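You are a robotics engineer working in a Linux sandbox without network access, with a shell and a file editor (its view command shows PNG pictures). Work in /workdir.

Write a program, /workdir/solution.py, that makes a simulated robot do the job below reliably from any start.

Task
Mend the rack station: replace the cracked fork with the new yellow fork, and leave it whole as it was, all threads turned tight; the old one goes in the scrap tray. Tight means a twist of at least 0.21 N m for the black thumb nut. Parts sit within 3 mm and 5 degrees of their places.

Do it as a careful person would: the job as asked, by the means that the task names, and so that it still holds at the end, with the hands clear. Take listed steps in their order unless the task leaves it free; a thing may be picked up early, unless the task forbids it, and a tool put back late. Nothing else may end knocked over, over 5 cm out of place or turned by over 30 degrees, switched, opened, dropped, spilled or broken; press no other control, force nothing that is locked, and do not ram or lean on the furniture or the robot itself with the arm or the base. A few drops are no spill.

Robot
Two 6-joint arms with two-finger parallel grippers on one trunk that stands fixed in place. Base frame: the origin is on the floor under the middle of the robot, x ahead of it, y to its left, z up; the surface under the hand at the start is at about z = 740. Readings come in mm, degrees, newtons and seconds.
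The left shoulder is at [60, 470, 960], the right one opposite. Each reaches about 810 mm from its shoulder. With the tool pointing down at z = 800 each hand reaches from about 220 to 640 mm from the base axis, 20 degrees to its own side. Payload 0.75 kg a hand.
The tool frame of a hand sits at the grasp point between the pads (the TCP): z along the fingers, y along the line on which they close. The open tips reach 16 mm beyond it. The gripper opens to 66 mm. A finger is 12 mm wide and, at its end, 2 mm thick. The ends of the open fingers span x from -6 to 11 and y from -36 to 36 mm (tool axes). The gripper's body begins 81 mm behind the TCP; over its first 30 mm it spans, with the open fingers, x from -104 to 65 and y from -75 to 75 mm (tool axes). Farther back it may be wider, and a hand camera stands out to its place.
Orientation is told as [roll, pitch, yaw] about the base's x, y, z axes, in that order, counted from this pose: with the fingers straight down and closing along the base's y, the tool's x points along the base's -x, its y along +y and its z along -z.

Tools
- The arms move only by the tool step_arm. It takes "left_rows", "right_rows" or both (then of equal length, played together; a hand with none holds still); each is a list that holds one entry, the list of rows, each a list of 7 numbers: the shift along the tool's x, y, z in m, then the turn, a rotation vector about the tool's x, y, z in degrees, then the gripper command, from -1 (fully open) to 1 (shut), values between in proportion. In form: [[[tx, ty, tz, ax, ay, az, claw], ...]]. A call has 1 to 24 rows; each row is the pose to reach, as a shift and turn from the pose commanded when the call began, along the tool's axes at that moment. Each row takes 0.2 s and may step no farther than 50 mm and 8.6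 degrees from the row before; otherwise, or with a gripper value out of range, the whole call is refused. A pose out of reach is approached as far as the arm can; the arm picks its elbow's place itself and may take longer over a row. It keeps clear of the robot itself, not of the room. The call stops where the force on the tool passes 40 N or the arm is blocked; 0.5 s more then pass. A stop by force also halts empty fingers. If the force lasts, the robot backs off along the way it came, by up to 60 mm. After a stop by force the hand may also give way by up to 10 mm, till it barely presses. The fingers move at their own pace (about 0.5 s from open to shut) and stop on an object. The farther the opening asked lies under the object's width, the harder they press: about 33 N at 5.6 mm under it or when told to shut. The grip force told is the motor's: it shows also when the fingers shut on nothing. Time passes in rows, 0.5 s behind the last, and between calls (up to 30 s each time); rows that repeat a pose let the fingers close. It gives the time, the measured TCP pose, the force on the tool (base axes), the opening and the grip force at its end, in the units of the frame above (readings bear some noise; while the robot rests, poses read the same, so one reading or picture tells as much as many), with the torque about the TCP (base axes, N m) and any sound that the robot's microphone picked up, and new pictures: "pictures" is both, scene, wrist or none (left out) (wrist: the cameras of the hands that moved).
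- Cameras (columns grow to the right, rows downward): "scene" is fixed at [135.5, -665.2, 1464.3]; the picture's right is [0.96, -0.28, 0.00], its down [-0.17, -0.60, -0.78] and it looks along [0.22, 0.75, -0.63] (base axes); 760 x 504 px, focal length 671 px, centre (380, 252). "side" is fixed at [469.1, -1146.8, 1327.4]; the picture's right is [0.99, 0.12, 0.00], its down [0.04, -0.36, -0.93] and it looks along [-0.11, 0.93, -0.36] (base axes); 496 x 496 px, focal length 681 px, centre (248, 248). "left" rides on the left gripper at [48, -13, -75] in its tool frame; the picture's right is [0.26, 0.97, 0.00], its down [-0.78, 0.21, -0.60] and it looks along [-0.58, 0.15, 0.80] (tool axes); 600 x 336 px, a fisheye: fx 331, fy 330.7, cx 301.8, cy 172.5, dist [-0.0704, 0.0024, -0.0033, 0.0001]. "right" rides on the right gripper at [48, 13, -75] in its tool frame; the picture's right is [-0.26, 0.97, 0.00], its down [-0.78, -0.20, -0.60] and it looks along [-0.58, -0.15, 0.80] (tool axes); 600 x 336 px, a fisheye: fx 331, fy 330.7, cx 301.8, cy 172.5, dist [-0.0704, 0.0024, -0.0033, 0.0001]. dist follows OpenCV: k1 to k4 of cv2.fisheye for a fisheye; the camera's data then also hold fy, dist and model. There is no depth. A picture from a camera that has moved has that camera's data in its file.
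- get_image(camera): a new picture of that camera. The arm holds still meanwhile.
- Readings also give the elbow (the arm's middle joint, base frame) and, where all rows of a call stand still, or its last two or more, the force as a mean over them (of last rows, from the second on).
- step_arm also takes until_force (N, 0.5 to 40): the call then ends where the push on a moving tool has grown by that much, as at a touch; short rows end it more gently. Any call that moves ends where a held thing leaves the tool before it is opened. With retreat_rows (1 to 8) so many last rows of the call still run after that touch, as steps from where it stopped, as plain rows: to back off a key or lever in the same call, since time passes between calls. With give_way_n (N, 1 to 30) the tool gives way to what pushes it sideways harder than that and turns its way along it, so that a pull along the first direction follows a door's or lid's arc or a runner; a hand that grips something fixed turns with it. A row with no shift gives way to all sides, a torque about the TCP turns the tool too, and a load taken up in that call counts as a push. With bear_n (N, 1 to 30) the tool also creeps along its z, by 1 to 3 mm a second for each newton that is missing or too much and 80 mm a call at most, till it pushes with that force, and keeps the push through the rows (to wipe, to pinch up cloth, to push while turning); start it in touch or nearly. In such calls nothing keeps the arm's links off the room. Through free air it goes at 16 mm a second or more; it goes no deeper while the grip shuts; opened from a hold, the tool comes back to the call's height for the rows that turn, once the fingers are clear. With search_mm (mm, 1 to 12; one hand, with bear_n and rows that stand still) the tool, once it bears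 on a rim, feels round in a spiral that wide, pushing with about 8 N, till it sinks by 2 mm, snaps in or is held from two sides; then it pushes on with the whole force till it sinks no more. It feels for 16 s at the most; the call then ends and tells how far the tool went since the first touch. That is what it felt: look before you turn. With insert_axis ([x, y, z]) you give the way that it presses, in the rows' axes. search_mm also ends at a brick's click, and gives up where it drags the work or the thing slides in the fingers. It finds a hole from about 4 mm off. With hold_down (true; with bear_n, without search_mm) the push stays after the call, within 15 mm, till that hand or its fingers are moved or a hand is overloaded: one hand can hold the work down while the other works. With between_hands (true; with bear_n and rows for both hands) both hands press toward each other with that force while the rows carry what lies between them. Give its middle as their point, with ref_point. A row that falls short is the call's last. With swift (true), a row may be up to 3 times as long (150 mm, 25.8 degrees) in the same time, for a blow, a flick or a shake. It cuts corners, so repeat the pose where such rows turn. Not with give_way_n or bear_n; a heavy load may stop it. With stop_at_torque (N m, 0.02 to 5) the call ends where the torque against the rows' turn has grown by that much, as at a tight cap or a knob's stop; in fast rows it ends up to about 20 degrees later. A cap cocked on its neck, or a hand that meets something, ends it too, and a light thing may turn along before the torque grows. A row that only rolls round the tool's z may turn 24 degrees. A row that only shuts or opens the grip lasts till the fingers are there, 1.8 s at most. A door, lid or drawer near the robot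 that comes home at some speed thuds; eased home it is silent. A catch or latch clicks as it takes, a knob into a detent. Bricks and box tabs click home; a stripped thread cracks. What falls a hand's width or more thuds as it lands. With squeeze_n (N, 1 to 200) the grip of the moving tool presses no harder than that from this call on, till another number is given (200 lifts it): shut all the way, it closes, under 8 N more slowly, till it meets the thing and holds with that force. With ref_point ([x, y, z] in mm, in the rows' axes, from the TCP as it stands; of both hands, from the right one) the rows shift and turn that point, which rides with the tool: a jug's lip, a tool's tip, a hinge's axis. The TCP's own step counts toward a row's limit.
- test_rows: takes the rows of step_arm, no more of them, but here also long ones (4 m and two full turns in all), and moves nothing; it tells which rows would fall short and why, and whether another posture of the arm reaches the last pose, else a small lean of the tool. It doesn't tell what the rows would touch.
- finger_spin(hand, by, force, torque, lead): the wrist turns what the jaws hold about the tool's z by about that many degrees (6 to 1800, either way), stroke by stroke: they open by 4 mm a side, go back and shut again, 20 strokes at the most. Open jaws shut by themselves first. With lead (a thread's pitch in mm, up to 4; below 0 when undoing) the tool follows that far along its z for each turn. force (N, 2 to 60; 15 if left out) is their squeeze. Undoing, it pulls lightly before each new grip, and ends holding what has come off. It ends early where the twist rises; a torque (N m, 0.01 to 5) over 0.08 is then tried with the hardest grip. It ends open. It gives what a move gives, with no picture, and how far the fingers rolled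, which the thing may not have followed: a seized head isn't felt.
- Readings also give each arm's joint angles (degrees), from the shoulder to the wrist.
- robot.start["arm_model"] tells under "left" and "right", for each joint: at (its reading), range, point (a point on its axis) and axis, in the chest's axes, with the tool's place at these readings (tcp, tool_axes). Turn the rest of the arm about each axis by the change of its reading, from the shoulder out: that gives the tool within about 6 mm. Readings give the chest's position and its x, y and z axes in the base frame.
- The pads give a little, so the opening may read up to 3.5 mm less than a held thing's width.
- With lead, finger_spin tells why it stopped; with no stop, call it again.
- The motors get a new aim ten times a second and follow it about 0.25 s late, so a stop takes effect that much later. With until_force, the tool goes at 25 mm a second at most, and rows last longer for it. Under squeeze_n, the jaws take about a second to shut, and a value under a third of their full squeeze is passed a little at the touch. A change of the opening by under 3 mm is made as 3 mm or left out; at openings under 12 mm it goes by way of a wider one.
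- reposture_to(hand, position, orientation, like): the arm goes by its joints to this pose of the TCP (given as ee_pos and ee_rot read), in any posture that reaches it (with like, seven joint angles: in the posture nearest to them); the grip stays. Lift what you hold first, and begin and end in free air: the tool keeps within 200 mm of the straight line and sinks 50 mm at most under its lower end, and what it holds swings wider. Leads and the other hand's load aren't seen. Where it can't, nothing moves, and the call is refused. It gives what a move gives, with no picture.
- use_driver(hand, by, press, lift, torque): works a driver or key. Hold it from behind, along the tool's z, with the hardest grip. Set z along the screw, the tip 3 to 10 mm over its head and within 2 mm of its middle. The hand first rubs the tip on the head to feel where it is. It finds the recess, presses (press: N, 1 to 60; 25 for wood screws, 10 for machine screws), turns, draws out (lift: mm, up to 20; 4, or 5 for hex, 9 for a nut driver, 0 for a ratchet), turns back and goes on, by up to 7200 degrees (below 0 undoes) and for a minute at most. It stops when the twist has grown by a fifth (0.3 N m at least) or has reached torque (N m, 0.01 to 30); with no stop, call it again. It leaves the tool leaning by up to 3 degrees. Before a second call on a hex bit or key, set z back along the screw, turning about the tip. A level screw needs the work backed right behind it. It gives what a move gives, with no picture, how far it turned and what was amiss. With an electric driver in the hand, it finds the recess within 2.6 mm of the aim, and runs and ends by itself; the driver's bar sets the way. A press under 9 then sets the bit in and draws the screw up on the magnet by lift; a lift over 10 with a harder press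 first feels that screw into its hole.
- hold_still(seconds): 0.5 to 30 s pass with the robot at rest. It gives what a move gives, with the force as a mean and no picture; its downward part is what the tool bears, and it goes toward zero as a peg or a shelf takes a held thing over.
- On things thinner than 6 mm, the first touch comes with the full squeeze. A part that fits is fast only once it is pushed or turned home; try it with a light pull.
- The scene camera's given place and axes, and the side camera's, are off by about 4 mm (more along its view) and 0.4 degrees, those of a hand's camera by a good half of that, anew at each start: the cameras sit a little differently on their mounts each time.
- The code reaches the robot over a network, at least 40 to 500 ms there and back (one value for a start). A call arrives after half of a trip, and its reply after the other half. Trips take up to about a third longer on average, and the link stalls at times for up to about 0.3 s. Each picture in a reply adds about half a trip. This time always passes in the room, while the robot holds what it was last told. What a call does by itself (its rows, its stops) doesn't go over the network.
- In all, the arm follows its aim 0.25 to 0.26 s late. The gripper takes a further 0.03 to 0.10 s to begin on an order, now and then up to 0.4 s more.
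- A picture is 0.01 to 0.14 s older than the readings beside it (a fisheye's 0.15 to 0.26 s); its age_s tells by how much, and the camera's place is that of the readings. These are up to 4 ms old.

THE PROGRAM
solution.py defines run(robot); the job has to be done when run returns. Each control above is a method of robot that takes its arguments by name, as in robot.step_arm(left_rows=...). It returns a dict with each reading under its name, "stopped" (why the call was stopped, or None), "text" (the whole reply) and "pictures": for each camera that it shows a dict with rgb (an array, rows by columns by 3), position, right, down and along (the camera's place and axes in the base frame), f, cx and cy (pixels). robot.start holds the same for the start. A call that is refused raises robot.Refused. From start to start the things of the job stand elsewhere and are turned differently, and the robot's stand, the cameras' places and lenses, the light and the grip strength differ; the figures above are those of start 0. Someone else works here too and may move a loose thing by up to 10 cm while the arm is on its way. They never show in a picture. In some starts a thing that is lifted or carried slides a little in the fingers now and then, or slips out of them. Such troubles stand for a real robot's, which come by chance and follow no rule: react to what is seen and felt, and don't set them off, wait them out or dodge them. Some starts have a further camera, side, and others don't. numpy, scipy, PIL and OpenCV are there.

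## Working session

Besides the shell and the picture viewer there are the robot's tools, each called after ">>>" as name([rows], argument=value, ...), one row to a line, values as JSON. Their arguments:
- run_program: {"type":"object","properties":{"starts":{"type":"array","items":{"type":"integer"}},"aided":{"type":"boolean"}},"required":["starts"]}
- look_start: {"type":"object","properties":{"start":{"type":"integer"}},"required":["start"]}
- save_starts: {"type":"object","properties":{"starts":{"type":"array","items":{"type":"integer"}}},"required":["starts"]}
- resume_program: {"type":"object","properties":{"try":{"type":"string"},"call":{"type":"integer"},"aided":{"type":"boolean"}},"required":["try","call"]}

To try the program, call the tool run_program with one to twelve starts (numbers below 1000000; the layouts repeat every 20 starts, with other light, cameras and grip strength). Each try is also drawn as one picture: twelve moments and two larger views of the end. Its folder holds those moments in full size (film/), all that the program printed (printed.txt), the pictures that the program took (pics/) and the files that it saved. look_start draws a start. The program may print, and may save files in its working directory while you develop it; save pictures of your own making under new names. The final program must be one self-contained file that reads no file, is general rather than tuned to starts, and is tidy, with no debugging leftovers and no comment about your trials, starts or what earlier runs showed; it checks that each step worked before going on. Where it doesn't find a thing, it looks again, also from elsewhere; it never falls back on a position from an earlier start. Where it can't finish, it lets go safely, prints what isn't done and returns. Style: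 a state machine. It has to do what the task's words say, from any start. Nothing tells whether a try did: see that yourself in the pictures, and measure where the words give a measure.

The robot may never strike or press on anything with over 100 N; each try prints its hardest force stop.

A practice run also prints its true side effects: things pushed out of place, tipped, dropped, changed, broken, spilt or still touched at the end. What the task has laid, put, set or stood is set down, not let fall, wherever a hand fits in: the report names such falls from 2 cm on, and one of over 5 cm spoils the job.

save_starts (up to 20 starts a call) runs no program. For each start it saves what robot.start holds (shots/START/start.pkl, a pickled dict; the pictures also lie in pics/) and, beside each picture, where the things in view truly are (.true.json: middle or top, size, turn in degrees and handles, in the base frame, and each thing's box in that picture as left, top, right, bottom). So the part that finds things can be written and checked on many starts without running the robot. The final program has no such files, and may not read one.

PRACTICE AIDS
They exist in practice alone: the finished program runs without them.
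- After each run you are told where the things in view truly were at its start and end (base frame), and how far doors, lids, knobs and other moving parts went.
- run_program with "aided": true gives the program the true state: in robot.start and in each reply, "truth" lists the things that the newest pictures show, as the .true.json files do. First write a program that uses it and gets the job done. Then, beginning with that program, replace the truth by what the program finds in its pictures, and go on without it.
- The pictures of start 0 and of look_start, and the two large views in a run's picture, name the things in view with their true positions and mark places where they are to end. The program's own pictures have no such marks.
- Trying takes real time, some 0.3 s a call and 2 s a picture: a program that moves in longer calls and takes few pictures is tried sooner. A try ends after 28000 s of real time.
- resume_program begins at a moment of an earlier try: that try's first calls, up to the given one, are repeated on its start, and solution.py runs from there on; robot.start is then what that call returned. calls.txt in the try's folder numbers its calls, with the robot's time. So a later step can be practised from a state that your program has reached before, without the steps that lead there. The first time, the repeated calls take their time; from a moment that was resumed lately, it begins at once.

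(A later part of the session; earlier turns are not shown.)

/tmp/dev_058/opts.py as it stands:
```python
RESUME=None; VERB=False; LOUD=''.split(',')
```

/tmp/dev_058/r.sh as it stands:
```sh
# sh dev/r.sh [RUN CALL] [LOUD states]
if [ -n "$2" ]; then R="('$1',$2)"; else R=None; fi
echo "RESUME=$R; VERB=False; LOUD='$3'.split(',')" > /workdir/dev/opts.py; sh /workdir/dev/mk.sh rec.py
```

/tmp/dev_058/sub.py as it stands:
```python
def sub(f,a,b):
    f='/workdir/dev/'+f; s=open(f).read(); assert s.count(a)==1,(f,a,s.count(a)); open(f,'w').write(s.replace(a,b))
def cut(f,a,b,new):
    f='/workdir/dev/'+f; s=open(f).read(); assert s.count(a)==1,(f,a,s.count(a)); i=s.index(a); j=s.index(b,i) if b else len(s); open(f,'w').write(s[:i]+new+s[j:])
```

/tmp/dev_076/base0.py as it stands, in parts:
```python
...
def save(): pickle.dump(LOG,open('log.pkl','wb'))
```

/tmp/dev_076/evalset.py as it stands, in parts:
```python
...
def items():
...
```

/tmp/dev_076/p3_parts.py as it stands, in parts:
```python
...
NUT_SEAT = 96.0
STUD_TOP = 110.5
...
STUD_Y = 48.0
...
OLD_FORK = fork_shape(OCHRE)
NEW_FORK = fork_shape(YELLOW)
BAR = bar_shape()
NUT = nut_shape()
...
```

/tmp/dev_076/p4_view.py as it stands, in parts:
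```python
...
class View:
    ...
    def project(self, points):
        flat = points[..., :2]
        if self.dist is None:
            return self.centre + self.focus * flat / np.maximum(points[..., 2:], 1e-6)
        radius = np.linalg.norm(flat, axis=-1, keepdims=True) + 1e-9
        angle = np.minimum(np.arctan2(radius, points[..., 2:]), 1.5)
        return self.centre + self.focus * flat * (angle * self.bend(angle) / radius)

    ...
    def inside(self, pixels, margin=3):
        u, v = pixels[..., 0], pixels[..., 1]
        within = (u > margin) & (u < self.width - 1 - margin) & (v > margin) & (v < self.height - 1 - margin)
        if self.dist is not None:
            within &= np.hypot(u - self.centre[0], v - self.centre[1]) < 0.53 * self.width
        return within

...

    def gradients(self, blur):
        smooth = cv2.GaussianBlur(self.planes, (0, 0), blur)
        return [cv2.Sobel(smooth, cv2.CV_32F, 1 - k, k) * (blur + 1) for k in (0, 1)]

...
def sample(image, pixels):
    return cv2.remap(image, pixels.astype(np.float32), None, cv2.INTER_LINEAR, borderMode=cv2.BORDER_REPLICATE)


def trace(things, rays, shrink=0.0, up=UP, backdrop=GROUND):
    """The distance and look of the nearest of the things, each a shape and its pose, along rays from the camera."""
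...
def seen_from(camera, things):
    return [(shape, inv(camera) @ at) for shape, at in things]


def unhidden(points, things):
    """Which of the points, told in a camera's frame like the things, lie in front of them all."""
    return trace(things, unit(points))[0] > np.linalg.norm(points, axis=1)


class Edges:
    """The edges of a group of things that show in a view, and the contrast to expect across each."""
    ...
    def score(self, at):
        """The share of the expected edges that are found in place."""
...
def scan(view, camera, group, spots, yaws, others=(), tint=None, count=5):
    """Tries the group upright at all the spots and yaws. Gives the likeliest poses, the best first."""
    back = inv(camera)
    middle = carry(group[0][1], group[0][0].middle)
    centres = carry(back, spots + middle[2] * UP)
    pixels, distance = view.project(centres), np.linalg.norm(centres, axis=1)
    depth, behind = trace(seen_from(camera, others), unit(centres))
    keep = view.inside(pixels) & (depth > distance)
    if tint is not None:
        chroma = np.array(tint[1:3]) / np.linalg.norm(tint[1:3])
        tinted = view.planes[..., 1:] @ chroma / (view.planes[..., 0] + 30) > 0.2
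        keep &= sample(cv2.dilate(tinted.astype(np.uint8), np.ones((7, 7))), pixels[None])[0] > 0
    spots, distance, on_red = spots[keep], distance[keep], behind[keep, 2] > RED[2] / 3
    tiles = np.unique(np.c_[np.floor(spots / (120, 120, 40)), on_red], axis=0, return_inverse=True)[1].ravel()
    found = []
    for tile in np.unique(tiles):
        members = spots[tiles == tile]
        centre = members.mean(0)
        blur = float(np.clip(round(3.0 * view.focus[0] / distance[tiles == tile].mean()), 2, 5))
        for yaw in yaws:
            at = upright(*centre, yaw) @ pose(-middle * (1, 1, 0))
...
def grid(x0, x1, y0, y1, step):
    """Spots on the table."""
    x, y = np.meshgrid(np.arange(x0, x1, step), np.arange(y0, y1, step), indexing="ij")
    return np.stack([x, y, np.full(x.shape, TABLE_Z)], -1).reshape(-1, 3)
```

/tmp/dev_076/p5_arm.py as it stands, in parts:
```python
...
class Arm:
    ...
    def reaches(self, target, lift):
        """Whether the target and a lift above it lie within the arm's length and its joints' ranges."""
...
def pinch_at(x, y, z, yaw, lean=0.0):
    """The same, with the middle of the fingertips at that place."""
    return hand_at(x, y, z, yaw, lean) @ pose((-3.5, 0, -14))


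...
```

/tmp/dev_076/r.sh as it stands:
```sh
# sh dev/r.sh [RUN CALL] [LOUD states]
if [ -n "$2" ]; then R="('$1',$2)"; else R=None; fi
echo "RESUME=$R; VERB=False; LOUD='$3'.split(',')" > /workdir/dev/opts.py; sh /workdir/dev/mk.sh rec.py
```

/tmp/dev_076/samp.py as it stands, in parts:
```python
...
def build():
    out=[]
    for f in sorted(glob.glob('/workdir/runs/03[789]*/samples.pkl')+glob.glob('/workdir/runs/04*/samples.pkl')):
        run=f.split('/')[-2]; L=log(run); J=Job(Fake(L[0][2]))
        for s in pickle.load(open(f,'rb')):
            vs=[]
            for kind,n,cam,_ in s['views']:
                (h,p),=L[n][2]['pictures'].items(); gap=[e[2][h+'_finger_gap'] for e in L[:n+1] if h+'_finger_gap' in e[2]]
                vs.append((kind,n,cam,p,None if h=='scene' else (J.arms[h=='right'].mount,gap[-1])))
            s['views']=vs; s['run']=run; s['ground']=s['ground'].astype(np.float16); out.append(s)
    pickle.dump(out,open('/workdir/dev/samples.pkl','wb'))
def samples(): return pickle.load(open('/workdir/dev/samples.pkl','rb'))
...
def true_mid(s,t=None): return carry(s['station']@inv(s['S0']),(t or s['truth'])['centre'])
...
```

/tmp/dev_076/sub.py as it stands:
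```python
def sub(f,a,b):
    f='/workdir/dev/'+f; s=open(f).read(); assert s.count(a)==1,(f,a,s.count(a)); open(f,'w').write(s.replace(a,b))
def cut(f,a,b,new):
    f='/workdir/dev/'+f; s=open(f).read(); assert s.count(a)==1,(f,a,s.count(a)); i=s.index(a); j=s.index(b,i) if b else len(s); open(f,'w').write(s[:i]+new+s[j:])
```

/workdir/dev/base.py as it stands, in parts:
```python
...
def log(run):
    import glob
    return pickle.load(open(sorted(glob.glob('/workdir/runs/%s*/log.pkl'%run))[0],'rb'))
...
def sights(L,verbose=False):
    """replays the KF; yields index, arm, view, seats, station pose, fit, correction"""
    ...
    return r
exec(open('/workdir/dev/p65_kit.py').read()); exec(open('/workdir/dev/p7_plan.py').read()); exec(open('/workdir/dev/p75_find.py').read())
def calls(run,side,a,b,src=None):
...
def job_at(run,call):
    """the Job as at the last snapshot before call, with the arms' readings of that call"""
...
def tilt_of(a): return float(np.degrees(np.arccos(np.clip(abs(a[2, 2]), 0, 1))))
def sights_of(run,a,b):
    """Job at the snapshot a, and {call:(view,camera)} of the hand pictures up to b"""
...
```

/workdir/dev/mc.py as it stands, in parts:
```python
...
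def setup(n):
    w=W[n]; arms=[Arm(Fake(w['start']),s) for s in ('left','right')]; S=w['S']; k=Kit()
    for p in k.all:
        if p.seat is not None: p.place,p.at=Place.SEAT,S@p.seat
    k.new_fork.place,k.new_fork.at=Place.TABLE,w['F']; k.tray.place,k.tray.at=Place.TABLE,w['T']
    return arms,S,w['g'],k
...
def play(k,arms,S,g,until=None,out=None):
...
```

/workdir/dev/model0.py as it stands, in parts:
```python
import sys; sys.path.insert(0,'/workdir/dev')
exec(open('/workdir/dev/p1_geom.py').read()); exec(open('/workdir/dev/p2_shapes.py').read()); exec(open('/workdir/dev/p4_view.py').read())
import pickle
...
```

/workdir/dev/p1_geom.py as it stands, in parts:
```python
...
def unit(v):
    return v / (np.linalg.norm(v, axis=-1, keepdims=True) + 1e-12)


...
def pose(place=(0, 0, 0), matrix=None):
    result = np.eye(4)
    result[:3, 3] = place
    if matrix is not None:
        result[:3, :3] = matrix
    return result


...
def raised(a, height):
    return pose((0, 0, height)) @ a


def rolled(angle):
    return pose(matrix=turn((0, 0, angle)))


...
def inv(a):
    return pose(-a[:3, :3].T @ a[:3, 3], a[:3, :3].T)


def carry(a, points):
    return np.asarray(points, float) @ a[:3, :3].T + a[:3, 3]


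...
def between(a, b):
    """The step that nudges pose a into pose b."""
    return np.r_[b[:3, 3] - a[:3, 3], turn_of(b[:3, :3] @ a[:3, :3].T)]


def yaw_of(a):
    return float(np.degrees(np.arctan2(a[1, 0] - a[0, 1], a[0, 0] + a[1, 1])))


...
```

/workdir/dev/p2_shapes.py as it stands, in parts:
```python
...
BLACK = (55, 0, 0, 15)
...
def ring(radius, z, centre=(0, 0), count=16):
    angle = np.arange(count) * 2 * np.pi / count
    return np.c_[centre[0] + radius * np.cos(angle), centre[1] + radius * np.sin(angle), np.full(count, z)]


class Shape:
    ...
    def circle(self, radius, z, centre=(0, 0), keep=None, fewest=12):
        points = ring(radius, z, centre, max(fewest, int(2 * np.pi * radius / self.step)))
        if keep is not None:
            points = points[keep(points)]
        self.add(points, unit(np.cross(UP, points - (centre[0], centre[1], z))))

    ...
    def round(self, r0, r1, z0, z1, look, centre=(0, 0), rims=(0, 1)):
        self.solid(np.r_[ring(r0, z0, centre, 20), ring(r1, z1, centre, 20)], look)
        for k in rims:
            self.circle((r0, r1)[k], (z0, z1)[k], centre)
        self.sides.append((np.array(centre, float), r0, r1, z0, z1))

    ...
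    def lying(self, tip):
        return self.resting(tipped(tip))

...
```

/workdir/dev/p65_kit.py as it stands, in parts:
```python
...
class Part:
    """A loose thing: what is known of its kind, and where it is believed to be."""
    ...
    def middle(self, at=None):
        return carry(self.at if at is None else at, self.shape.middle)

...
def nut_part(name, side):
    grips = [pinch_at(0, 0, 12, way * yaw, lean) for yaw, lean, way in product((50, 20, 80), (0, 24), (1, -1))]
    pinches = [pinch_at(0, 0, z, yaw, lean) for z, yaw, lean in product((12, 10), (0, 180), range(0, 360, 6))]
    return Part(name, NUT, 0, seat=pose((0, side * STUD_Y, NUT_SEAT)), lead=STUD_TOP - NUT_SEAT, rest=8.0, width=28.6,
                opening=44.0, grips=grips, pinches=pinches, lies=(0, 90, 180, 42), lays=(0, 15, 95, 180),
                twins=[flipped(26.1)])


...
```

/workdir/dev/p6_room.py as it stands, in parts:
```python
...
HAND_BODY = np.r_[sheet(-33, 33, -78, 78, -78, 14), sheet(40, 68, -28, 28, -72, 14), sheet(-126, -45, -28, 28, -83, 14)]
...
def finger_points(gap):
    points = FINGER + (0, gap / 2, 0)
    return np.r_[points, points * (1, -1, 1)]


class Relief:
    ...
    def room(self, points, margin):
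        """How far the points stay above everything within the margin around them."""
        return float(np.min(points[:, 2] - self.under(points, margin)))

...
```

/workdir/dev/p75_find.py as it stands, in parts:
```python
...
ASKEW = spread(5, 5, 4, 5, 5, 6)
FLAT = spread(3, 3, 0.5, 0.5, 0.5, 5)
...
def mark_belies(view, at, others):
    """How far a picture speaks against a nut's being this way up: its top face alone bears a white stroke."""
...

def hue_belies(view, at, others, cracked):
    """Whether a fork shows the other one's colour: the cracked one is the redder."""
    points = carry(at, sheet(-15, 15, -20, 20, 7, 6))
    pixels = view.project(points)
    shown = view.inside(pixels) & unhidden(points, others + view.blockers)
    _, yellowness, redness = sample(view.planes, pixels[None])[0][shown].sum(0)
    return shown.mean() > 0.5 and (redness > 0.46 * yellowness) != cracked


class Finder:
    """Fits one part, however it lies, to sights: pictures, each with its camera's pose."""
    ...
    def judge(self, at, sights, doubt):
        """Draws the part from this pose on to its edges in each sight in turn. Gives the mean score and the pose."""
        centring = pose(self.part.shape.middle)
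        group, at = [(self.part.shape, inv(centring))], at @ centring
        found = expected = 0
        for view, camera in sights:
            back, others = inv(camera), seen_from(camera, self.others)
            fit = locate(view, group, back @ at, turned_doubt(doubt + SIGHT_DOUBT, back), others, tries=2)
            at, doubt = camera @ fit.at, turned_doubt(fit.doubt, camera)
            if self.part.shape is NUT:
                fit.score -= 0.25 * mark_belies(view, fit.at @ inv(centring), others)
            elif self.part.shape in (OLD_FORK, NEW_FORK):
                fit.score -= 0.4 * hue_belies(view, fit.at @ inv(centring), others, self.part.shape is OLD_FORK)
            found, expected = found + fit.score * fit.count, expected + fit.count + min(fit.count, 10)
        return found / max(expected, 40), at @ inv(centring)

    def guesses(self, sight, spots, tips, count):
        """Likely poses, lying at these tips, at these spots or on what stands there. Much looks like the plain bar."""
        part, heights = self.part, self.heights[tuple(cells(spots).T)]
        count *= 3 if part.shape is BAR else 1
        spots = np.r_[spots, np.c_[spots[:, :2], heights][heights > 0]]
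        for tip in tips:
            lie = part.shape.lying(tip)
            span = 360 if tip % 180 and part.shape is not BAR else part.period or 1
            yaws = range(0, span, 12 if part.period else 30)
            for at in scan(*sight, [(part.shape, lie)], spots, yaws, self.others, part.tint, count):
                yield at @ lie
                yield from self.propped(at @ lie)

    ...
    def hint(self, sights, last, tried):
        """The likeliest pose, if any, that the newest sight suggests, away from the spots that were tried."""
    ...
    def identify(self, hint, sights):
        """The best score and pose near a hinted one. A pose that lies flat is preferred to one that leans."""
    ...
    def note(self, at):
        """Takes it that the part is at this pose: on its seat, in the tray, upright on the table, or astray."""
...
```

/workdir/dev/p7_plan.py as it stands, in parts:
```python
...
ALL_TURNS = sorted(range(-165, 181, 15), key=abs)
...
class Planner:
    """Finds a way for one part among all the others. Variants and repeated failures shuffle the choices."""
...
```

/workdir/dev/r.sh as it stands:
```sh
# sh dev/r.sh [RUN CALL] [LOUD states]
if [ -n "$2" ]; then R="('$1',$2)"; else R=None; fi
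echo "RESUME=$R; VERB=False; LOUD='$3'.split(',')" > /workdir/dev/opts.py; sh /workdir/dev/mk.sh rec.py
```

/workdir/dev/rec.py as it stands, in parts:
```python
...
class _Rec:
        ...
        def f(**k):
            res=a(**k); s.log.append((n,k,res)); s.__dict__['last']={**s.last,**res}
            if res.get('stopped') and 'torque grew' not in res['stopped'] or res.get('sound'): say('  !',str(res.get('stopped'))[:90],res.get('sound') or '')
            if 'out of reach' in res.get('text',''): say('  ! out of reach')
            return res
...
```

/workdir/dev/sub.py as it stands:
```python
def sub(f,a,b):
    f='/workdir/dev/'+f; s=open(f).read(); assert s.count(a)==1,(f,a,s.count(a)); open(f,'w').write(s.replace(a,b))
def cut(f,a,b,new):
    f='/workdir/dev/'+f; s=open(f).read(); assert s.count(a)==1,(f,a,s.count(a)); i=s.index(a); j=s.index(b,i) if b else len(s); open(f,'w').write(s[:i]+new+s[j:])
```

View /workdir/v/m.png

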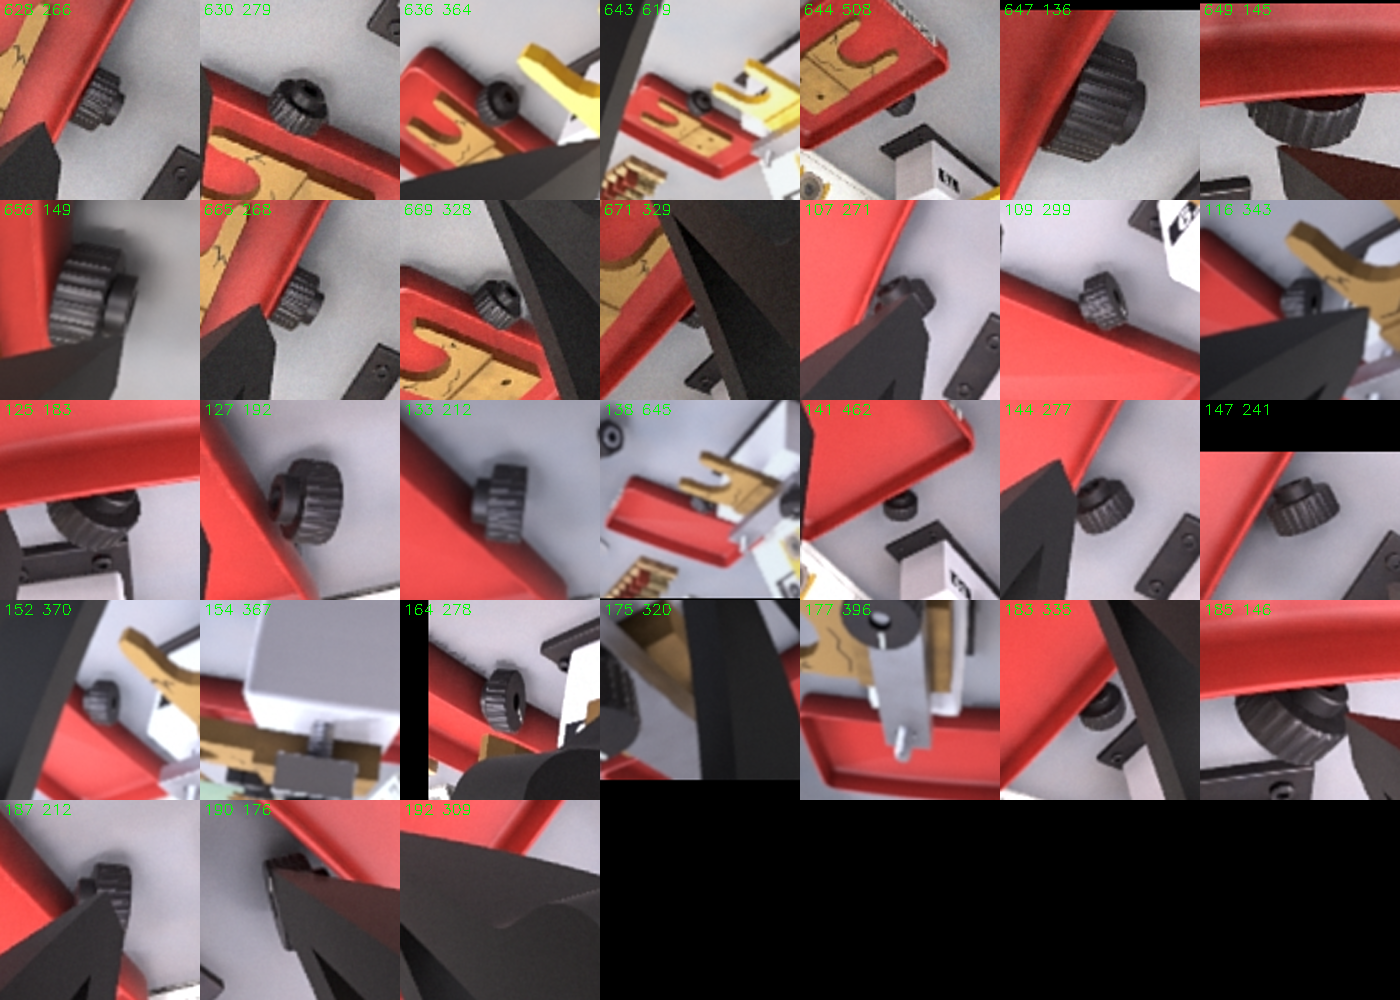

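```bash
cd /workdir; cat > /tmp/n2.py <<'E'
exec(open('/workdir/dev/base.py').read())
import time
for run,a,b,p,calls in (('077_start42',624,671,(-39,-133,14),(628,630,636,647,656,665,669)),('077_start44',103,204,(-21,-129,15),(107,109,125,127,133,144,147,164))):
    J,S=sights_of(run,a,b); part=J.kit.nuts[0]
    m=carry(J.station,p); F=Finder(part,J.kit,J.station)
    spots=grid(m[0]-35,m[0]+36,m[1]-35,m[1]+36,3)
    for i in calls:
        out=[]
        for at in F.guesses(S[i],spots,[90],4):
            sc,a2=F.judge(at,[S[i]],FLAT)
            out.append('%s h%d t%d %.2f->%d'%((part.middle(at)-m).astype(int),np.degrees(np.arctan2(at[1,2],at[0,2])),tilt_of(at),sc,np.linalg.norm(part.middle(a2)-m)))
        print(i,' | '.join(out[:6]))
E
python /tmp/n2.py
```

```text
628 [-11  -8  25] h180 t89 0.09->29 | [-14  -8  25] h0 t89 0.36->30 | [ 1 -5  0] h180 t89 0.28->6 | [ 0 -4 25] h-179 t87 0.05->27 | [-2 -5  0] h0 t89 0.39->6 | [-2 -4 25] h-2 t80 0.30->28
630 [ 1 -5  0] h119 t89 0.48->5 | [ 1 -5 24] h119 t53 0.27->23 | [-2 -2  0] h-30 t89 0.18->4 | [-2 -2 22] h-25 t68 0.11->23 | [-2 -5  0] h89 t89 0.28->7 | [-2 -4 24] h87 t59 0.16->23
636 [ 1 -5  0] h119 t89 0.55->6 | [ 1 -5 24] h119 t53 0.02->24 | [ 1 -2  0] h150 t89 0.63->5 | [ 1 -1 24] h154 t67 0.04->24 | [-5  1  0] h-30 t89 0.57->4 | [-5  0 21] h-27 t79 0.03->21
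647 [ 1 -2  0] h-120 t89 0.34->2 | [ 1 -1 21] h-124 t64 -0.12->21 | [ 4 -2  0] h-149 t89 0.34->4 | [ 3 -2 23] h-154 t72 0.09->23 | [1 1 0] h-90 t89 0.55->1 | [ 1  1 19] h-90 t59 -0.08->19
656 [-8 -2  0] h0 t89 0.31->10 | [-8 -1 24] h-1 t84 0.08->25 | [28 -2  0] h89 t89 0.17->29 | [28 -1 24] h87 t59 0.00->37 | [-2 -2  0] h180 t89 0.28->4 | [-2 -2 22] h178 t84 0.06->23
665 [-5 -5  0] h0 t89 0.37->6 | [-5 -4 25] h-2 t80 0.34->29 | [-17  -8  25] h0 t89 0.39->31 | [ 1 -5  0] h180 t89 0.30->6 | [ 0 -4 25] h-179 t87 0.06->27 | [-14  -8  25] h180 t89 0.12->29
669 [-5 -2  0] h0 t89 0.46->4 | [-5 -2 24] h-1 t84 0.16->25 | [ 1 -5  0] h150 t89 0.45->5 | [ 0 -5 25] h150 t87 0.12->26 | [-2 -5  0] h119 t89 0.51->4 | [-2 -4 24] h119 t53 0.06->24
107 [-2  1  0] h0 t89 0.44->2 | [-2  0 19] h-1 t83 0.46->21 | [1 1 0] h-149 t89 0.52->3 | [ 1  1 19] h-154 t68 0.46->19 | [4 1 0] h180 t89 0.56->2 | [ 4  0 17] h177 t82 0.50->16
109 [ 1 -2  0] h150 t89 0.38->2 | [ 0 -2 20] h145 t79 0.29->21 | [ 1 -5  0] h119 t89 0.35->6 | [ 1 -5 22] h116 t49 0.04->23 | [ 1 -5  0] h89 t89 0.33->5 | [ 1 -5 23] h87 t59 0.11->22
125 [ 1 19  0] h29 t89 0.32->17 | [ 1 13  0] h89 t89 0.30->11 | [ 7 25  0] h-149 t89 0.34->23 | [ 1 22  0] h-90 t89 0.20->21
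127 [-5  1  0] h0 t89 0.19->3 | [-5  0 19] h-1 t83 -0.00->20 | [4 1 0] h180 t89 0.33->3 | [ 4  0 17] h177 t82 0.22->17 | [-2  4  0] h-30 t89 0.40->4 | [-1  4 14] h-24 t58 -0.10->15
133 [ 1 -5  0] h150 t89 0.38->6 | [ 1 -4 24] h154 t65 -0.22->24 | [-5 -2  0] h-30 t89 0.42->7 | [-5 -1 20] h-27 t79 0.00->21 | [-5 -2  0] h0 t89 0.40->8 | [-5 -2 20] h3 t78 0.06->20
144 [-2  1  0] h0 t89 0.41->2 | [-2  0 19] h-1 t83 0.18->22 | [4 1 0] h180 t89 0.51->3 | [ 4  0 17] h177 t82 0.52->17 | [1 4 0] h-120 t89 0.46->6 | [ 1  4 17] h-114 t48 0.25->17
147 [ 1 -2  0] h59 t89 0.66->0 | [ 1 -2 22] h55 t79 0.14->23 | [-2 -5 24] h59 t89 0.43->25 | [-2 -5 22] h61 t52 0.31->23 | [ 1 -2  0] h29 t89 0.27->3 | [ 1 -2 19] h32 t83 0.27->19
164 [1 4 0] h150 t89 0.55->3 | [ 1  4 15] h145 t79 -0.05->16 | [-5  7  0] h-30 t89 0.31->6 | [-4  6  9] h-24 t48 -0.07->14 | [-2  1  0] h89 t89 0.47->0 | [-2  0 12] h85 t59 0.14->12
```

```bash
cd /workdir; rm -rf /tmp/dev_077b; cp -r dev /tmp/dev_077b; cat > /tmp/e.py <<'E'
exec(open('/workdir/dev/sub.py').read())
sub('p4_view.py','''    def gradients(self, blur):''','''    def shows(self, tint, pixels):
        """Whether the picture is dark at the pixels if the tint is black, else of its hue at or beside them."""
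        light, chroma = self.planes[..., 0], self.planes[..., 1:]
        if tint is BLACK:
            shade = cv2.blur(light + np.abs(chroma[..., 1]), (3, 3)) / np.percentile(light[::4, ::4], 75)
            return sample(shade, pixels[None])[0] < 0.62
        tinted = chroma @ unit(np.array(tint[1:3])) / (light + 30) > 0.2
        return sample(cv2.dilate(tinted.astype(np.uint8), np.ones((7, 7))), pixels[None])[0] > 0

    def gradients(self, blur):''')
sub('p4_view.py','''    if tint is not None:
        chroma = np.array(tint[1:3]) / np.linalg.norm(tint[1:3])
        tinted = view.planes[..., 1:] @ chroma / (view.planes[..., 0] + 30) > 0.2
        keep &= sample(cv2.dilate(tinted.astype(np.uint8), np.ones((7, 7))), pixels[None])[0] > 0
''','''    if tint is not None:
        keep &= view.shows(tint, pixels)
    if tint is BLACK:
        keep &= trace(seen_from(camera, others) + view.blockers, unit(centres))[1][:, 0] > BLACK[0]
''')
sub('p75_find.py','''def hue_belies(''','''def shade_belies(view, at, others):
    """How far a picture lacks a dark patch where a nut should be, one that no other thing accounts for."""
    points = carry(at, np.concatenate([ring(radius, 13) for radius in (4, 8, 11)]))
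    pixels = view.project(points)
    shown = view.inside(pixels) & unhidden(points, others + view.blockers)
    fresh = view.shows(BLACK, pixels) & (trace(others, unit(points))[1][:, 0] > BLACK[0])
    return max(0.0, 1 - fresh[shown].mean() / 0.6) if shown.any() else 0.0


def hue_belies(''')
sub('p75_find.py','''            if self.part.shape is NUT:
                fit.score -= 0.25 * mark_belies(view, fit.at @ inv(centring), others)
            elif self.part.shape in (OLD_FORK, NEW_FORK):
                fit.score -= 0.4 * hue_belies(view, fit.at @ inv(centring), others, self.part.shape is OLD_FORK)
''','''            seen = view, fit.at @ inv(centring), others
            if self.part.shape is NUT:
                fit.score -= 0.25 * mark_belies(*seen) + 0.4 * shade_belies(*seen)
            elif self.part.shape in (OLD_FORK, NEW_FORK):
                fit.score -= 0.4 * hue_belies(*seen, self.part.shape is OLD_FORK)
''')
sub('p75_find.py','''or on what stands there. Much looks like the plain bar."""''','''or on what stands there. Plain parts get more of them."""''')
sub('p75_find.py','''        count *= 3 if part.shape is BAR else 1''','''        count *= 3 if part.shape in (BAR, NUT) else 1''')
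sub('p65_kit.py','''    return Part(name, NUT, 0, seat=pose((0, side * STUD_Y, NUT_SEAT)), lead=STUD_TOP - NUT_SEAT, rest=8.0, width=28.6,
                opening=44.0, grips=grips, pinches=pinches, lies=(0, 90, 180, 42), lays=(0, 15, 95, 180),''','''    return Part(name, NUT, 0, BLACK, seat=pose((0, side * STUD_Y, NUT_SEAT)), lead=STUD_TOP - NUT_SEAT, rest=8.0,
                width=28.6, opening=44.0, grips=grips, pinches=pinches, lies=(0, 90, 180, 42), lays=(0, 15, 95, 180),''')
E
python /tmp/e.py; cat > /tmp/n3.py <<'E'
exec(open('/workdir/dev/base.py').read())
import time,sys
from multiprocessing import Pool
cv2.setNumThreads(1)
def one(c):
    run,a,b,p,wide,nears=c
    J,S=sights_of(run,a,b); part=J.kit.nuts[0]; last=part.at
    m=carry(J.station,p); F=Finder(part,J.kit,J.station); o=[]; sights=[]
    for i in wide:
        t0=time.time(); sights.append(S[i]); h=F.hint(sights,last,[])
        o.append('hint %d %s %.0fs'%(i,None if h is None else ((part.middle(h)-m).astype(int),round(tilt_of(h)),round(np.degrees(np.arctan2(h[1,2],h[0,2]))),'%.2f'%F.judge(h,sights[-1:],FLAT)[0]),time.time()-t0))
    for near in nears:
        t0=time.time(); sc,h=F.identify(pose(m+5-part.shape.middle),[S[i] for i in near])
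        o.append('ident %s %.2f %s %.0fs'%(near,sc,((part.middle(h)-m).astype(int),round(tilt_of(h)),round(np.degrees(np.arctan2(h[1,2],h[0,2])))),time.time()-t0))
    return '\n'.join(o)
for r in Pool(2).map(one,(('077_start42',624,671,(-39,-133,14),(628,630,643,644,665,669),((647,649,656),(628,630,665))),('077_start44',103,204,(-21,-129,15),(107,109,138,141,144,147),((125,127,133),(185,187,190),(144,147,164))))): print(r)
E
python /tmp/n3.py
```

```text
hint 628 None 9s
hint 630 (array([0, 0, 0]), 90, -91, '0.72') 9s
hint 643 (array([-1,  2,  2]), 90, -91, '0.60') 10s
hint 644 (array([0, 0, 0]), 89, -92, '0.74') 9s
hint 665 None 8s
hint 669 (array([-1,  0,  0]), 90, -90, '0.68') 9s
ident (647, 649, 656) 0.33 (array([-3,  0, -4]), 42, -146) 36s
ident (628, 630, 665) 0.67 (array([0, 0, 0]), 90, -91) 31s
hint 107 (array([-128,   69,   -5]), 2, 164, '0.67') 12s
hint 109 (array([0, 0, 0]), 90, 57, '0.56') 14s
hint 138 None 9s
hint 141 (array([ 0,  0, -1]), 90, 58, '0.75') 11s
hint 144 (array([0, 0, 0]), 89, 56, '0.77') 9s
hint 147 (array([0, 0, 0]), 88, 56, '0.67') 11s
ident (125, 127, 133) 0.32 (array([-1,  1,  0]), 90, -25) 39s
ident (185, 187, 190) 0.60 (array([0, 0, 0]), 90, 56) 28s
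ident (144, 147, 164) 0.67 (array([0, 0, 0]), 90, 56) 30s
```

```bash
cd /workdir; grep -c shade_belies dev/p75_find.py; cat > /tmp/n4.py <<'E'
exec(open('/workdir/dev/base.py').read())
import time,sys
from multiprocessing import Pool
from PIL import Image
cv2.setNumThreads(1)
def one(c):
    run,a,b,p,head,nears=c
    J,S=sights_of(run,a,b); part=J.kit.nuts[0]
    m=carry(J.station,p); F=Finder(part,J.kit,J.station); o=[]; tiles=[]
    at=pose((*m[:2],740))@rolled(head)@NUT.lying(90)
    for i in nears:
        v,c=S[i]; sc,h=F.judge(at,[S[i]],FLAT); ot=seen_from(c,F.others); loc=inv(c)@h
        e=Edges(v,part.group,loc,ot)
        o.append('%d %.2f raw %.2f/%d mark %.2f shade %.2f %s'%(i,sc,e.score(loc),len(e.points),mark_belies(v,loc,ot),shade_belies(v,loc,ot),between(at,h).round(1)))
        im=np.asarray(v.raw).copy(); px=v.project(carry(inv(c),m)).astype(int); K=3
        im=cv2.resize(np.pad(im,((60,60),(60,60),(0,0)))[px[1]:px[1]+120,px[0]:px[0]+120],None,fx=K,fy=K,interpolation=cv2.INTER_CUBIC)
        for q in v.project(carry(loc,e.points)): cv2.circle(im,tuple(((q-px+60.5)*K).astype(int)),1,(0,255,0),-1)
        cv2.putText(im,str(i),(3,14),0,.5,(0,255,0)); tiles.append(im)
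    for near in (nears[:3],):
        sc,h=F.identify(at,[S[i] for i in near]); o.append('ident %.2f %s'%(sc,between(at,h).round(1)))
    return '\n'.join(o),np.concatenate(tiles,1)
R=Pool(2).map(one,(('077_start42',624,671,(-39,-133,14),-91,(647,649,656)),('077_start44',103,204,(-21,-129,15),56,(125,127,133))))
for r in R: print(r[0])
Image.fromarray(np.concatenate([r[1] for r in R])).save('/workdir/v/m.png')
E
python /tmp/n4.py
```

```text
2
647 0.55 raw 0.63/73 mark 0.00 shade 0.00 [ 0.4 -1.4  0.5 -0.1  0.  -3.2]
649 0.55 raw 0.84/26 mark 0.00 shade 0.00 [-0.5 -1.   0.   0.  -0.   1.1]
656 0.57 raw 0.71/42 mark 0.00 shade 0.00 [-0.6 -1.  -0.6 -0.1  0.  -0.2]
ident 0.51 [-0.3 -0.9 -0.5 -0.1  0.  -2.2]
125 0.48 raw 0.67/29 mark 0.00 shade 0.00 [ 0.5 -1.1 -0.3 -0.   0.  -0.3]
127 0.67 raw 0.75/78 mark 0.00 shade 0.00 [-0.7 -0.2 -0.2 -0.1  0.1 -1.5]
133 0.47 raw 0.51/100 mark 0.00 shade 0.00 [-0.3 -0.6  0.4 -0.1  0.   1.1]
ident 0.53 [-0.4 -1.  -0.1 -0.2  0.1 -0.9]
```

View /workdir/v/m.png

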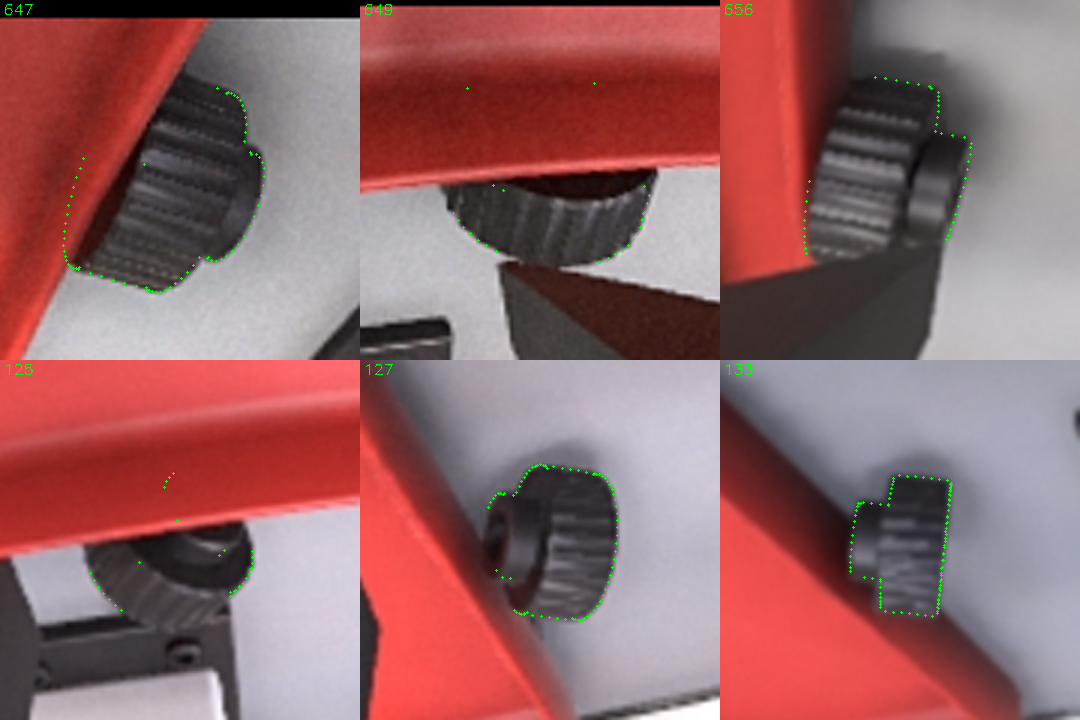

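```bash
cd /workdir; python - <<'E'
exec(open('/workdir/dev/sub.py').read())
sub('samp.py',"        run=f.split('/')[-2]; L=log(run)","        if not glob.glob(f.replace('samples','log')): continue\n        run=f.split('/')[-2]; L=log(run)")
E
python dev/samp.py | tee /tmp/samp.txt; ls -la dev/samples.pkl; time python dev/sev4.py $(grep nut /tmp/samp.txt | awk '{print $1}')
```

```text
0 037_start41 the tool holder [-225 -135   21] 90 [42, 46]
1 037_start41 the left nut [-2 93 13] 163 [171, 174]
2 039_start45 the right nut [-48 -71   9] 0 [114, 120]
3 039_start45 the left nut [-54 -25  89] 0 [197, 199]
4 039_start45 the clamp bar [73 80 12] 90 [234, 241]
5 039_start46 the tool holder [-129   12   62] 0 [43, 47]
6 039_start46 the right nut [-70   2   9] 0 [119, 129]
7 039_start47 the tool holder [-149 -120   32] 80 [48, 52]
8 039_start50 the tool holder [-198 -112   21] 104 [44, 47]
9 039_start50 the right nut [-61 -76   9] 0 [120, 126]
10 039_start50 the left nut [ -2  46 116] 24 [198, 202]
-rw-r--r-- 1 agent agent 51776095 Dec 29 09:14 dev/samples.pkl
 1 nut    163 z 13 | 0        | 0.73 tip 166 err  1.3  25s
 2 nut      0 z  9 | 1        | 0.76 tip   0 err  1.7  28s
 3 nut      0 z 89 | 0        | 0.75 tip   0 err  0.7  40s
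 6 nut      0 z  9 | 1        | 0.70 tip   0 err  1.4  31s
 9 nut      0 z  9 | 0        | 0.79 tip   0 err  1.5  30s
10 nut     24 z116 |          MISS| 0.78 tip  23 err  0.6  27s
real	1m33.040s
user	2m54.737s
sys	0m5.469s
```

```bash
cd /workdir; cat dev/mc.py; cat dev/mc2.py; cat dev/rim.py
```

```text
import sys; exec(open('/workdir/dev/base.py').read())
import glob,time,io,os
from multiprocessing import Pool
W=pickle.load(open('/workdir/dev/worlds3.pkl','rb'))
for w in W.values(): w['g']=w['g'].astype(np.float32)+740
def setup(n):
    w=W[n]; arms=[Arm(Fake(w['start']),s) for s in ('left','right')]; S=w['S']; k=Kit()
    for p in k.all:
        if p.seat is not None: p.place,p.at=Place.SEAT,S@p.seat
    k.new_fork.place,k.new_fork.at=Place.TABLE,w['F']; k.tray.place,k.tray.at=Place.TABLE,w['T']
    return arms,S,w['g'],k
def tip_of(a): return round(float(np.degrees(np.arccos(np.clip(a[2,2],-1,1)))))
def tag(m,S): return '%s%s%s'%(m.part.name.split()[1][:2],m.arm.side[0].upper(),('' if m.goal is Place.SEAT else '(%d,%d)'%tuple(carry(inv(S),m.part.middle(m.target))[:2]))+('' if m.lie is None else '/%d'%tip_of(m.lie)))
def play(k,arms,S,g,until=None,out=None):
    for i in range(24):
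        for nut in k.nuts: nut.tight=True
        if not k.need(): return True
        m=next_move(k,arms,S,g)
        if until and until(m): return m
        if out is not None: out.append(tag(m,S))
        p=m.part; p.place,p.at=m.goal,m.target
        if m.lie is not None:
            m.lay=tip_of(m.lie)
            if p.shape is HOLDER and m.lay>55: p.place=Place.ASTRAY
            elif m.goal is Place.TABLE and m.lay>55: p.place=Place.ASTRAY; p.at=pose(p.middle()*(1,1,0)+(0,0,740))@rolled(np.degrees(np.arctan2(-p.at[0,1],p.at[1,1])))@p.shape.lying(round(m.lay/90)*90)
            elif m.lay: p.at=pose(p.middle()*(1,1,0)+(0,0,m.goal is Place.TRAY and 744 or 740))@rolled(np.degrees(np.arctan2(-p.at[0,1],p.at[1,1])))@p.shape.lying(0)
    raise DeadEnd('loop')
def one(seed):
    rng=np.random.default_rng(seed); n=sorted(W)[seed%len(W)]; arms,S,g,k=setup(n); t0=time.time()
    if MODE=='move':
        p=[k.new_fork,k.bar,*k.nuts,k.holder][seed//len(W)%5]; play(k,arms,S,g,lambda m:m.part is p); tip=0
    else:
        p=[k.new_fork,k.bar,k.nuts[0],k.holder,k.old_fork,k.nuts[1]][seed//len(W)%6]; st=Place.SEAT if rng.random()<.5 and p is not k.new_fork or p is k.old_fork else Place.TABLE
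        m=play(k,arms,S,g,lambda m:m.part is p and p.place is st); tip=rng.choice({NUT:(0,180,180),BAR:(0,90),HOLDER:(0,90)}.get(p.shape,(0,180)))
    R=Relief(g,[(BASE,S)]+k.things(p))
    for _ in range(300):
        a=rng.uniform(0,6.283); d=np.array([np.cos(a),np.sin(a),0])
        if MODE=='move': at=pose(d*rng.uniform(50,100))@p.at
        else:
            u=rng.uniform(); c=(u*p.middle(m.start)+(1-u)*p.middle(m.target))+d*rng.uniform(0,30)
            at=pose((*c[:2],740))@rolled(yaw_of(m.start)+rng.normal(0,15) if not tip or p.period==180 and p.shape is BAR else rng.uniform(0,360))@p.shape.lying(tip)
        if R.room(carry(at,p.cloud),8 if MODE=='move' else 2)>-.5: break
    else: return 'skip'
    p.at=at; p.place=Place.ASTRAY if tip else Place.TABLE; out=[]; t0=time.time(); head='%d L%d %s tip%d at %s yaw %.0f'%(seed,n,p.name[4:],tip,carry(inv(S),p.middle())[:2].astype(int),np.degrees(np.arctan2(-at[0,1],at[1,1])))
    try: play(k,arms,S,g,out=out); r='ok'
    except DeadEnd as e: r='DEAD '+str(e)
    return '%s | %s | %s %.0fs'%(r,head,' '.join(out[:5]),time.time()-t0)
if __name__=='__main__':
    cv2.setNumThreads(1); MODE=sys.argv[1]; seeds=range(int(sys.argv[2]),int(sys.argv[3])) if len(sys.argv)==4 and int(sys.argv[3])>0 else [int(a) for a in sys.argv[2:] if int(a)>=0]
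    for r in Pool(2).imap(one,seeds): print(r,flush=True)
import sys; src=open('/workdir/dev/mc.py').read(); exec(src[:src.index("if __name__")])
def plain(n):
    arms,S,g,k=setup(n); out=[]; t0=time.time()
    try: play(k,arms,S,g,out=out); r='ok'
    except DeadEnd as e: r='DEAD'
    w=W[n]; return '%d %s S(%d,%d) F(%d,%d) T(%d,%d) n=%d %s %.0fs'%(n,r,*S[:2,3],*carry(inv(S)@w['F'],(-30,0,0))[:2],*(inv(S)@w['T'])[:2,3],len(out),' '.join(o for o in out if '(' in o and o[:2]!='cr'),time.time()-t0)
if __name__=='__main__':
    cv2.setNumThreads(1)
    for r in Pool(2).imap(plain,sorted(W)): print(r,flush=True)
# planner check: a fork that leans on the tray's rim
import sys; src=open('/workdir/dev/mc.py').read(); exec(src[:src.index("if __name__")])
def one(seed):
    rng=np.random.default_rng(seed); n=seed%20; arms,S,g,k=setup(n); p=k.old_fork
    m=play(k,arms,S,g,lambda m:m.part is p); F=Finder(p,k,S)
    for _ in range(500):
        u=rng.uniform(.3,1); c=u*p.middle(m.target)+(1-u)*p.middle(m.start)+rng.normal(0,12,3)
        at=pose((*c[:2],740))@rolled(rng.uniform(0,360) if seed%2 else yaw_of(m.target)+rng.normal(0,20))@p.shape.lying(rng.choice((0,0,180)))
        at=list(F.propped(at))
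        if at and p.middle(at[0])[2]<775 and 8<tilt_of(at[0])<32: break
    else: return 'skip'
    F.note(at[0]); out=[]; t0=time.time(); head='%d L%d %s tip %.0f at %s'%(seed,n,p.place.name,np.degrees(np.arccos(p.at[2,2])),carry(inv(S),p.middle()).astype(int))
    try: play(k,arms,S,g,out=out); r='ok'
    except DeadEnd as e: r='DEAD '+str(e)
    return '%s | %s | %s %.0fs'%(r,head,' '.join(out[:3]),time.time()-t0)
if __name__=='__main__':
    cv2.setNumThreads(1)
    for r in Pool(2).imap(one,range(int(sys.argv[1]),int(sys.argv[2]))): print(r,flush=True)
```

```bash
cd /workdir; cat > /tmp/n5.py <<'E'
exec(open('/workdir/dev/samp.py').read())
s=samples()[10]; J,p,V=setup(s); F=Finder(p,J.kit,J.station); m=true_mid(s); print({k:len(v) for k,v in V.items()},p.at is None or p.middle()-m)
sc,at=F.identify(pose(m+5-p.shape.middle),V['near'][:3])
for k in V:
  for v,c in V[k]:
    sc,h=F.judge(at,[(v,c)],FLAT); ot=seen_from(c,F.others); loc=inv(c)@h; e=Edges(v,p.group,loc,ot)
    print(k,'%.2f raw %.2f/%d mark %.2f shade %.2f'%(sc,e.score(loc),len(e.points),mark_belies(v,loc,ot),shade_belies(v,loc,ot)),'seat %.2f'%F.judge(raised(F.seat,p.rest),[(v,c)],ASKEW)[0],'last %.2f'%F.judge(p.at,[(v,c)],ASKEW)[0])
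E
python /tmp/n5.py; cat > /tmp/n6.py <<'E'
import sys; src=open('/workdir/dev/mc.py').read(); exec(src[:src.index("if __name__")])
cv2.setNumThreads(1)
def one(c):
    run,call,p,head=c
    J,_=job_at(run,call); k=J.kit; out=[]; t0=time.time()
    if p:
        m=carry(J.station,p); Finder(k.nuts[0],k,J.station).note(pose((*m[:2],740))@rolled(head)@NUT.lying(90))
    try: play(k,J.arms,J.station,J.ground,out=out); r='ok'
    except DeadEnd as e: r='DEAD '+str(e)
    return run,call,r,' '.join(out),'%.0fs'%(time.time()-t0)
for r in Pool(2).imap(one,(('077_start44',43,None,0),('077_start42',624,(-39,-133,14),-91),('077_start44',103,(-21,-129,15),56))): print(r)
E
python /tmp/n6.py
```

```text
{'scene': 1, 'park': 2, 'near': 2} [-17.86 -23.04  34.57]
scene 0.76 raw 0.84/89 mark 0.00 shade 0.00 seat 0.68 last 0.62
park 0.74 raw 0.82/99 mark 0.00 shade 0.00 seat 0.60 last -0.34
park 0.77 raw 0.85/88 mark 0.00 shade 0.00 seat 0.74 last 0.56
near 0.81 raw 0.91/85 mark 0.00 shade 0.00 seat 0.65 last -0.29
near 0.82 raw 0.91/94 mark 0.00 shade 0.00 seat 0.66 last -0.24
('077_start44', 43, 'ok', 'toR(-165,-149)/104 toR(-165,-149)/0 riR(-119,75) leL(30,149) clR(-134,180) crR(-24,-197) yeL clR leL riR toR', '9s')
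('077_start42', 624, 'DEAD no hand can move the right nut', '', '15s')
('077_start44', 103, 'ok', 'toR(-165,-149)/104 toR(-165,-149)/0 riR(-60,-104)/95 riR(-60,-104)/15 leL(30,149) clR(-134,150) crR(-24,-197) yeL clR leL riR toR', '9s')
```

```bash
cd /workdir; cat > /tmp/n7.py <<'E'
import sys; src=open('/workdir/dev/mc.py').read(); exec(src[:src.index("if __name__")])
J,_=job_at('077_start42',624); k=J.kit; p=k.nuts[0]
m=carry(J.station,(-39,-133,14)); Finder(p,k,J.station).note(pose((*m[:2],740))@rolled(-91)@NUT.lying(90))
print((inv(J.station)@k.tray.at)[:3,3],yaw_of(k.tray.at),J.station[:2,3])
P=Planner(p,k,J.arms,J.station,J.ground); R=P.relief; res=[]
for z,yaw,lean in product((12,10,8,6),(0,180),range(0,360,6)):
    g=pinch_at(0,0,z,yaw,lean)
    for a in ALL_TURNS:
        t=p.at@rolled(a)@g
        if t[2,2]>-.5: continue
        b,f=R.room(carry(t,HAND_BODY),4),R.room(carry(t,finger_points(36.6)),2)
        if b>4 and f>-4: res.append((z,yaw,lean,a,round(tilt_of(t)),round(b),round(f),[arm.reaches(t,12) for arm in J.arms]))
for r in res[:30]: print(r)
print(len(res))
E
python /tmp/n7.py
```

```text
[ -14.5  -200.95    0.  ] 0.10333407433154125 [455.81  44.8 ]
(6, 0, 96, 15, 16, 70, -3, [np.False_, True])
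(6, 0, 102, 15, 19, 20, 6, [False, True])
(6, 0, 102, 30, 32, 48, 1, [True, False])
(6, 0, 108, 15, 23, 12, 6, [True, True])
(6, 0, 108, 30, 35, 44, 1, [True, False])
(6, 0, 108, 45, 48, 15, -2, [True, True])
(6, 0, 114, 30, 38, 20, 1, [True, False])
(6, 0, 114, 45, 50, 10, -3, [True, False])
(6, 0, 264, -150, 31, 7, 2, [False, True])
(6, 0, 264, -165, 16, 13, 7, [np.False_, True])
(6, 0, 270, -165, 15, 24, -4, [False, True])
(6, 180, 96, -165, 16, 70, -3, [np.False_, True])
(6, 180, 102, -150, 32, 48, 1, [True, False])
(6, 180, 102, -165, 19, 20, 6, [False, True])
(6, 180, 108, -135, 48, 15, -2, [True, True])
(6, 180, 108, -150, 35, 44, 1, [True, False])
(6, 180, 108, -165, 23, 12, 6, [True, True])
(6, 180, 114, -135, 50, 10, -3, [True, False])
(6, 180, 114, -150, 38, 20, 1, [True, False])
(6, 180, 264, 15, 16, 13, 7, [np.False_, True])
(6, 180, 264, 30, 31, 7, 2, [False, True])
(6, 180, 270, 15, 15, 24, -4, [False, True])
22
```

```bash
cd /workdir; (time python dev/mc2.py) 2>&1 | cut -c1-150; python dev/mc.py drop 0 120 > /tmp/drop.txt; grep -c ^ok /tmp/drop.txt; grep -v ^ok /tmp/drop.txt | cut -c1-170
```

```text
0 ok S(452,-11) F(-120,108) T(-15,-200) n=10 toL(-74,225) riR(-150,-164) leL(0,149) clR(-120,-89) 8s
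1 ok S(460,-14) F(-91,133) T(-15,-199) n=10 toR(-166,-283) riR(-150,-164) leL(15,134) clL(1,209) 5s
2 ok S(452,41) F(-163,-97) T(-15,-199) n=10 toL(-75,239) riR(-149,-210) leL(-45,119) clL(-105,119) 6s
3 ok S(462,-59) F(-96,144) T(-15,-200) n=11 toR(-150,-194) riR(-90,-89) leR(-150,-104) clL(0,179) yeL(-149,60) 9s
4 ok S(406,-3) F(-49,205) T(-15,-199) n=10 toR(-134,135) riR(-135,-104) leL(30,149) clL(-59,105) 7s
5 ok S(446,-57) F(-107,90) T(-15,-199) n=10 toR(-166,-284) riR(-90,-89) leR(-150,-119) clL(1,179) 7s
6 ok S(460,88) F(-37,201) T(-14,-199) n=11 toR(-164,-285) riL(-90,89) leL(29,150) clL(-150,89) 11s
7 ok S(453,-69) F(-57,186) T(-104,-41) n=11 toR(-136,-284) riR(0,-149) leR(-60,-179) clR(-151,-194) yeL(-134,105) 8s
8 ok S(406,-114) F(-6,152) T(-15,-200) n=11 toR(-150,-284) riR(-90,-89) leR(-135,-44) clL(0,254) yeL(-89,120) 10s
9 ok S(408,-17) F(-44,152) T(-14,-199) n=10 toR(-165,-284) riR(-135,-104) leL(0,224) clL(-149,45) 5s
10 ok S(451,-54) F(-54,160) T(-15,-199) n=10 toR(-167,-283) riR(-90,-89) leR(-151,-118) clL(-57,240) 8s
11 ok S(402,-64) F(10,184) T(-15,-200) n=10 toL(-148,255) riR(-90,-89) leR(-134,135) clL(-73,240) 14s
12 ok S(403,88) F(-87,227) T(-15,-200) n=11 toR(-151,-284) riL(-89,90) leL(-29,135) clL(31,179) 14s
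13 ok S(412,-12) F(-72,208) T(-14,-199) n=10 toR(-165,-284) riR(-135,-104) leL(15,149) clL(0,239) 8s
14 ok S(495,-119) F(-75,228) T(-15,-200) n=11 toR(-165,-284) riR(-90,-89) leR(-135,-44) clR(-14,135) yeL(-134,75) 10s
15 ok S(456,89) F(-8,183) T(-15,-200) n=11 toR(-164,-285) riL(-90,89) leL(-105,149) clL(-150,59) 9s
16 ok S(447,37) F(-107,187) T(-15,-200) n=10 toL(-181,269) riR(-74,-90) leL(-45,119) clL(0,179) 5s
17 ok S(406,28) F(-93,148) T(-15,-200) n=10 toL(-61,254) riR(-134,-105) leL(0,149) clL(-1,209) 7s
18 ok S(462,-51) F(-111,125) T(-15,-200) n=10 toR(-164,-285) riR(-89,-90) leR(-149,-120) clL(0,149) 8s
19 ok S(460,43) F(-162,2) T(-15,-199) n=10 toL(-75,224) riR(-149,-210) leL(-45,119) clL(-105,119) 8s

real	1m33.339s
user	2m58.346s
sys	0m1.918s
Still running in the background as job /tmp/bash_jobs.1000/5665e84e2690 (pid 3140).
```

```bash
cd /workdir; sh dev/r.sh 077_start44 43; python -c "import ast;ast.parse(open('solution.py').read())"; cat dev/opts.py
```

```text
RESUME=('077_start44',43); VERB=False; LOUD=''.split(',')
```

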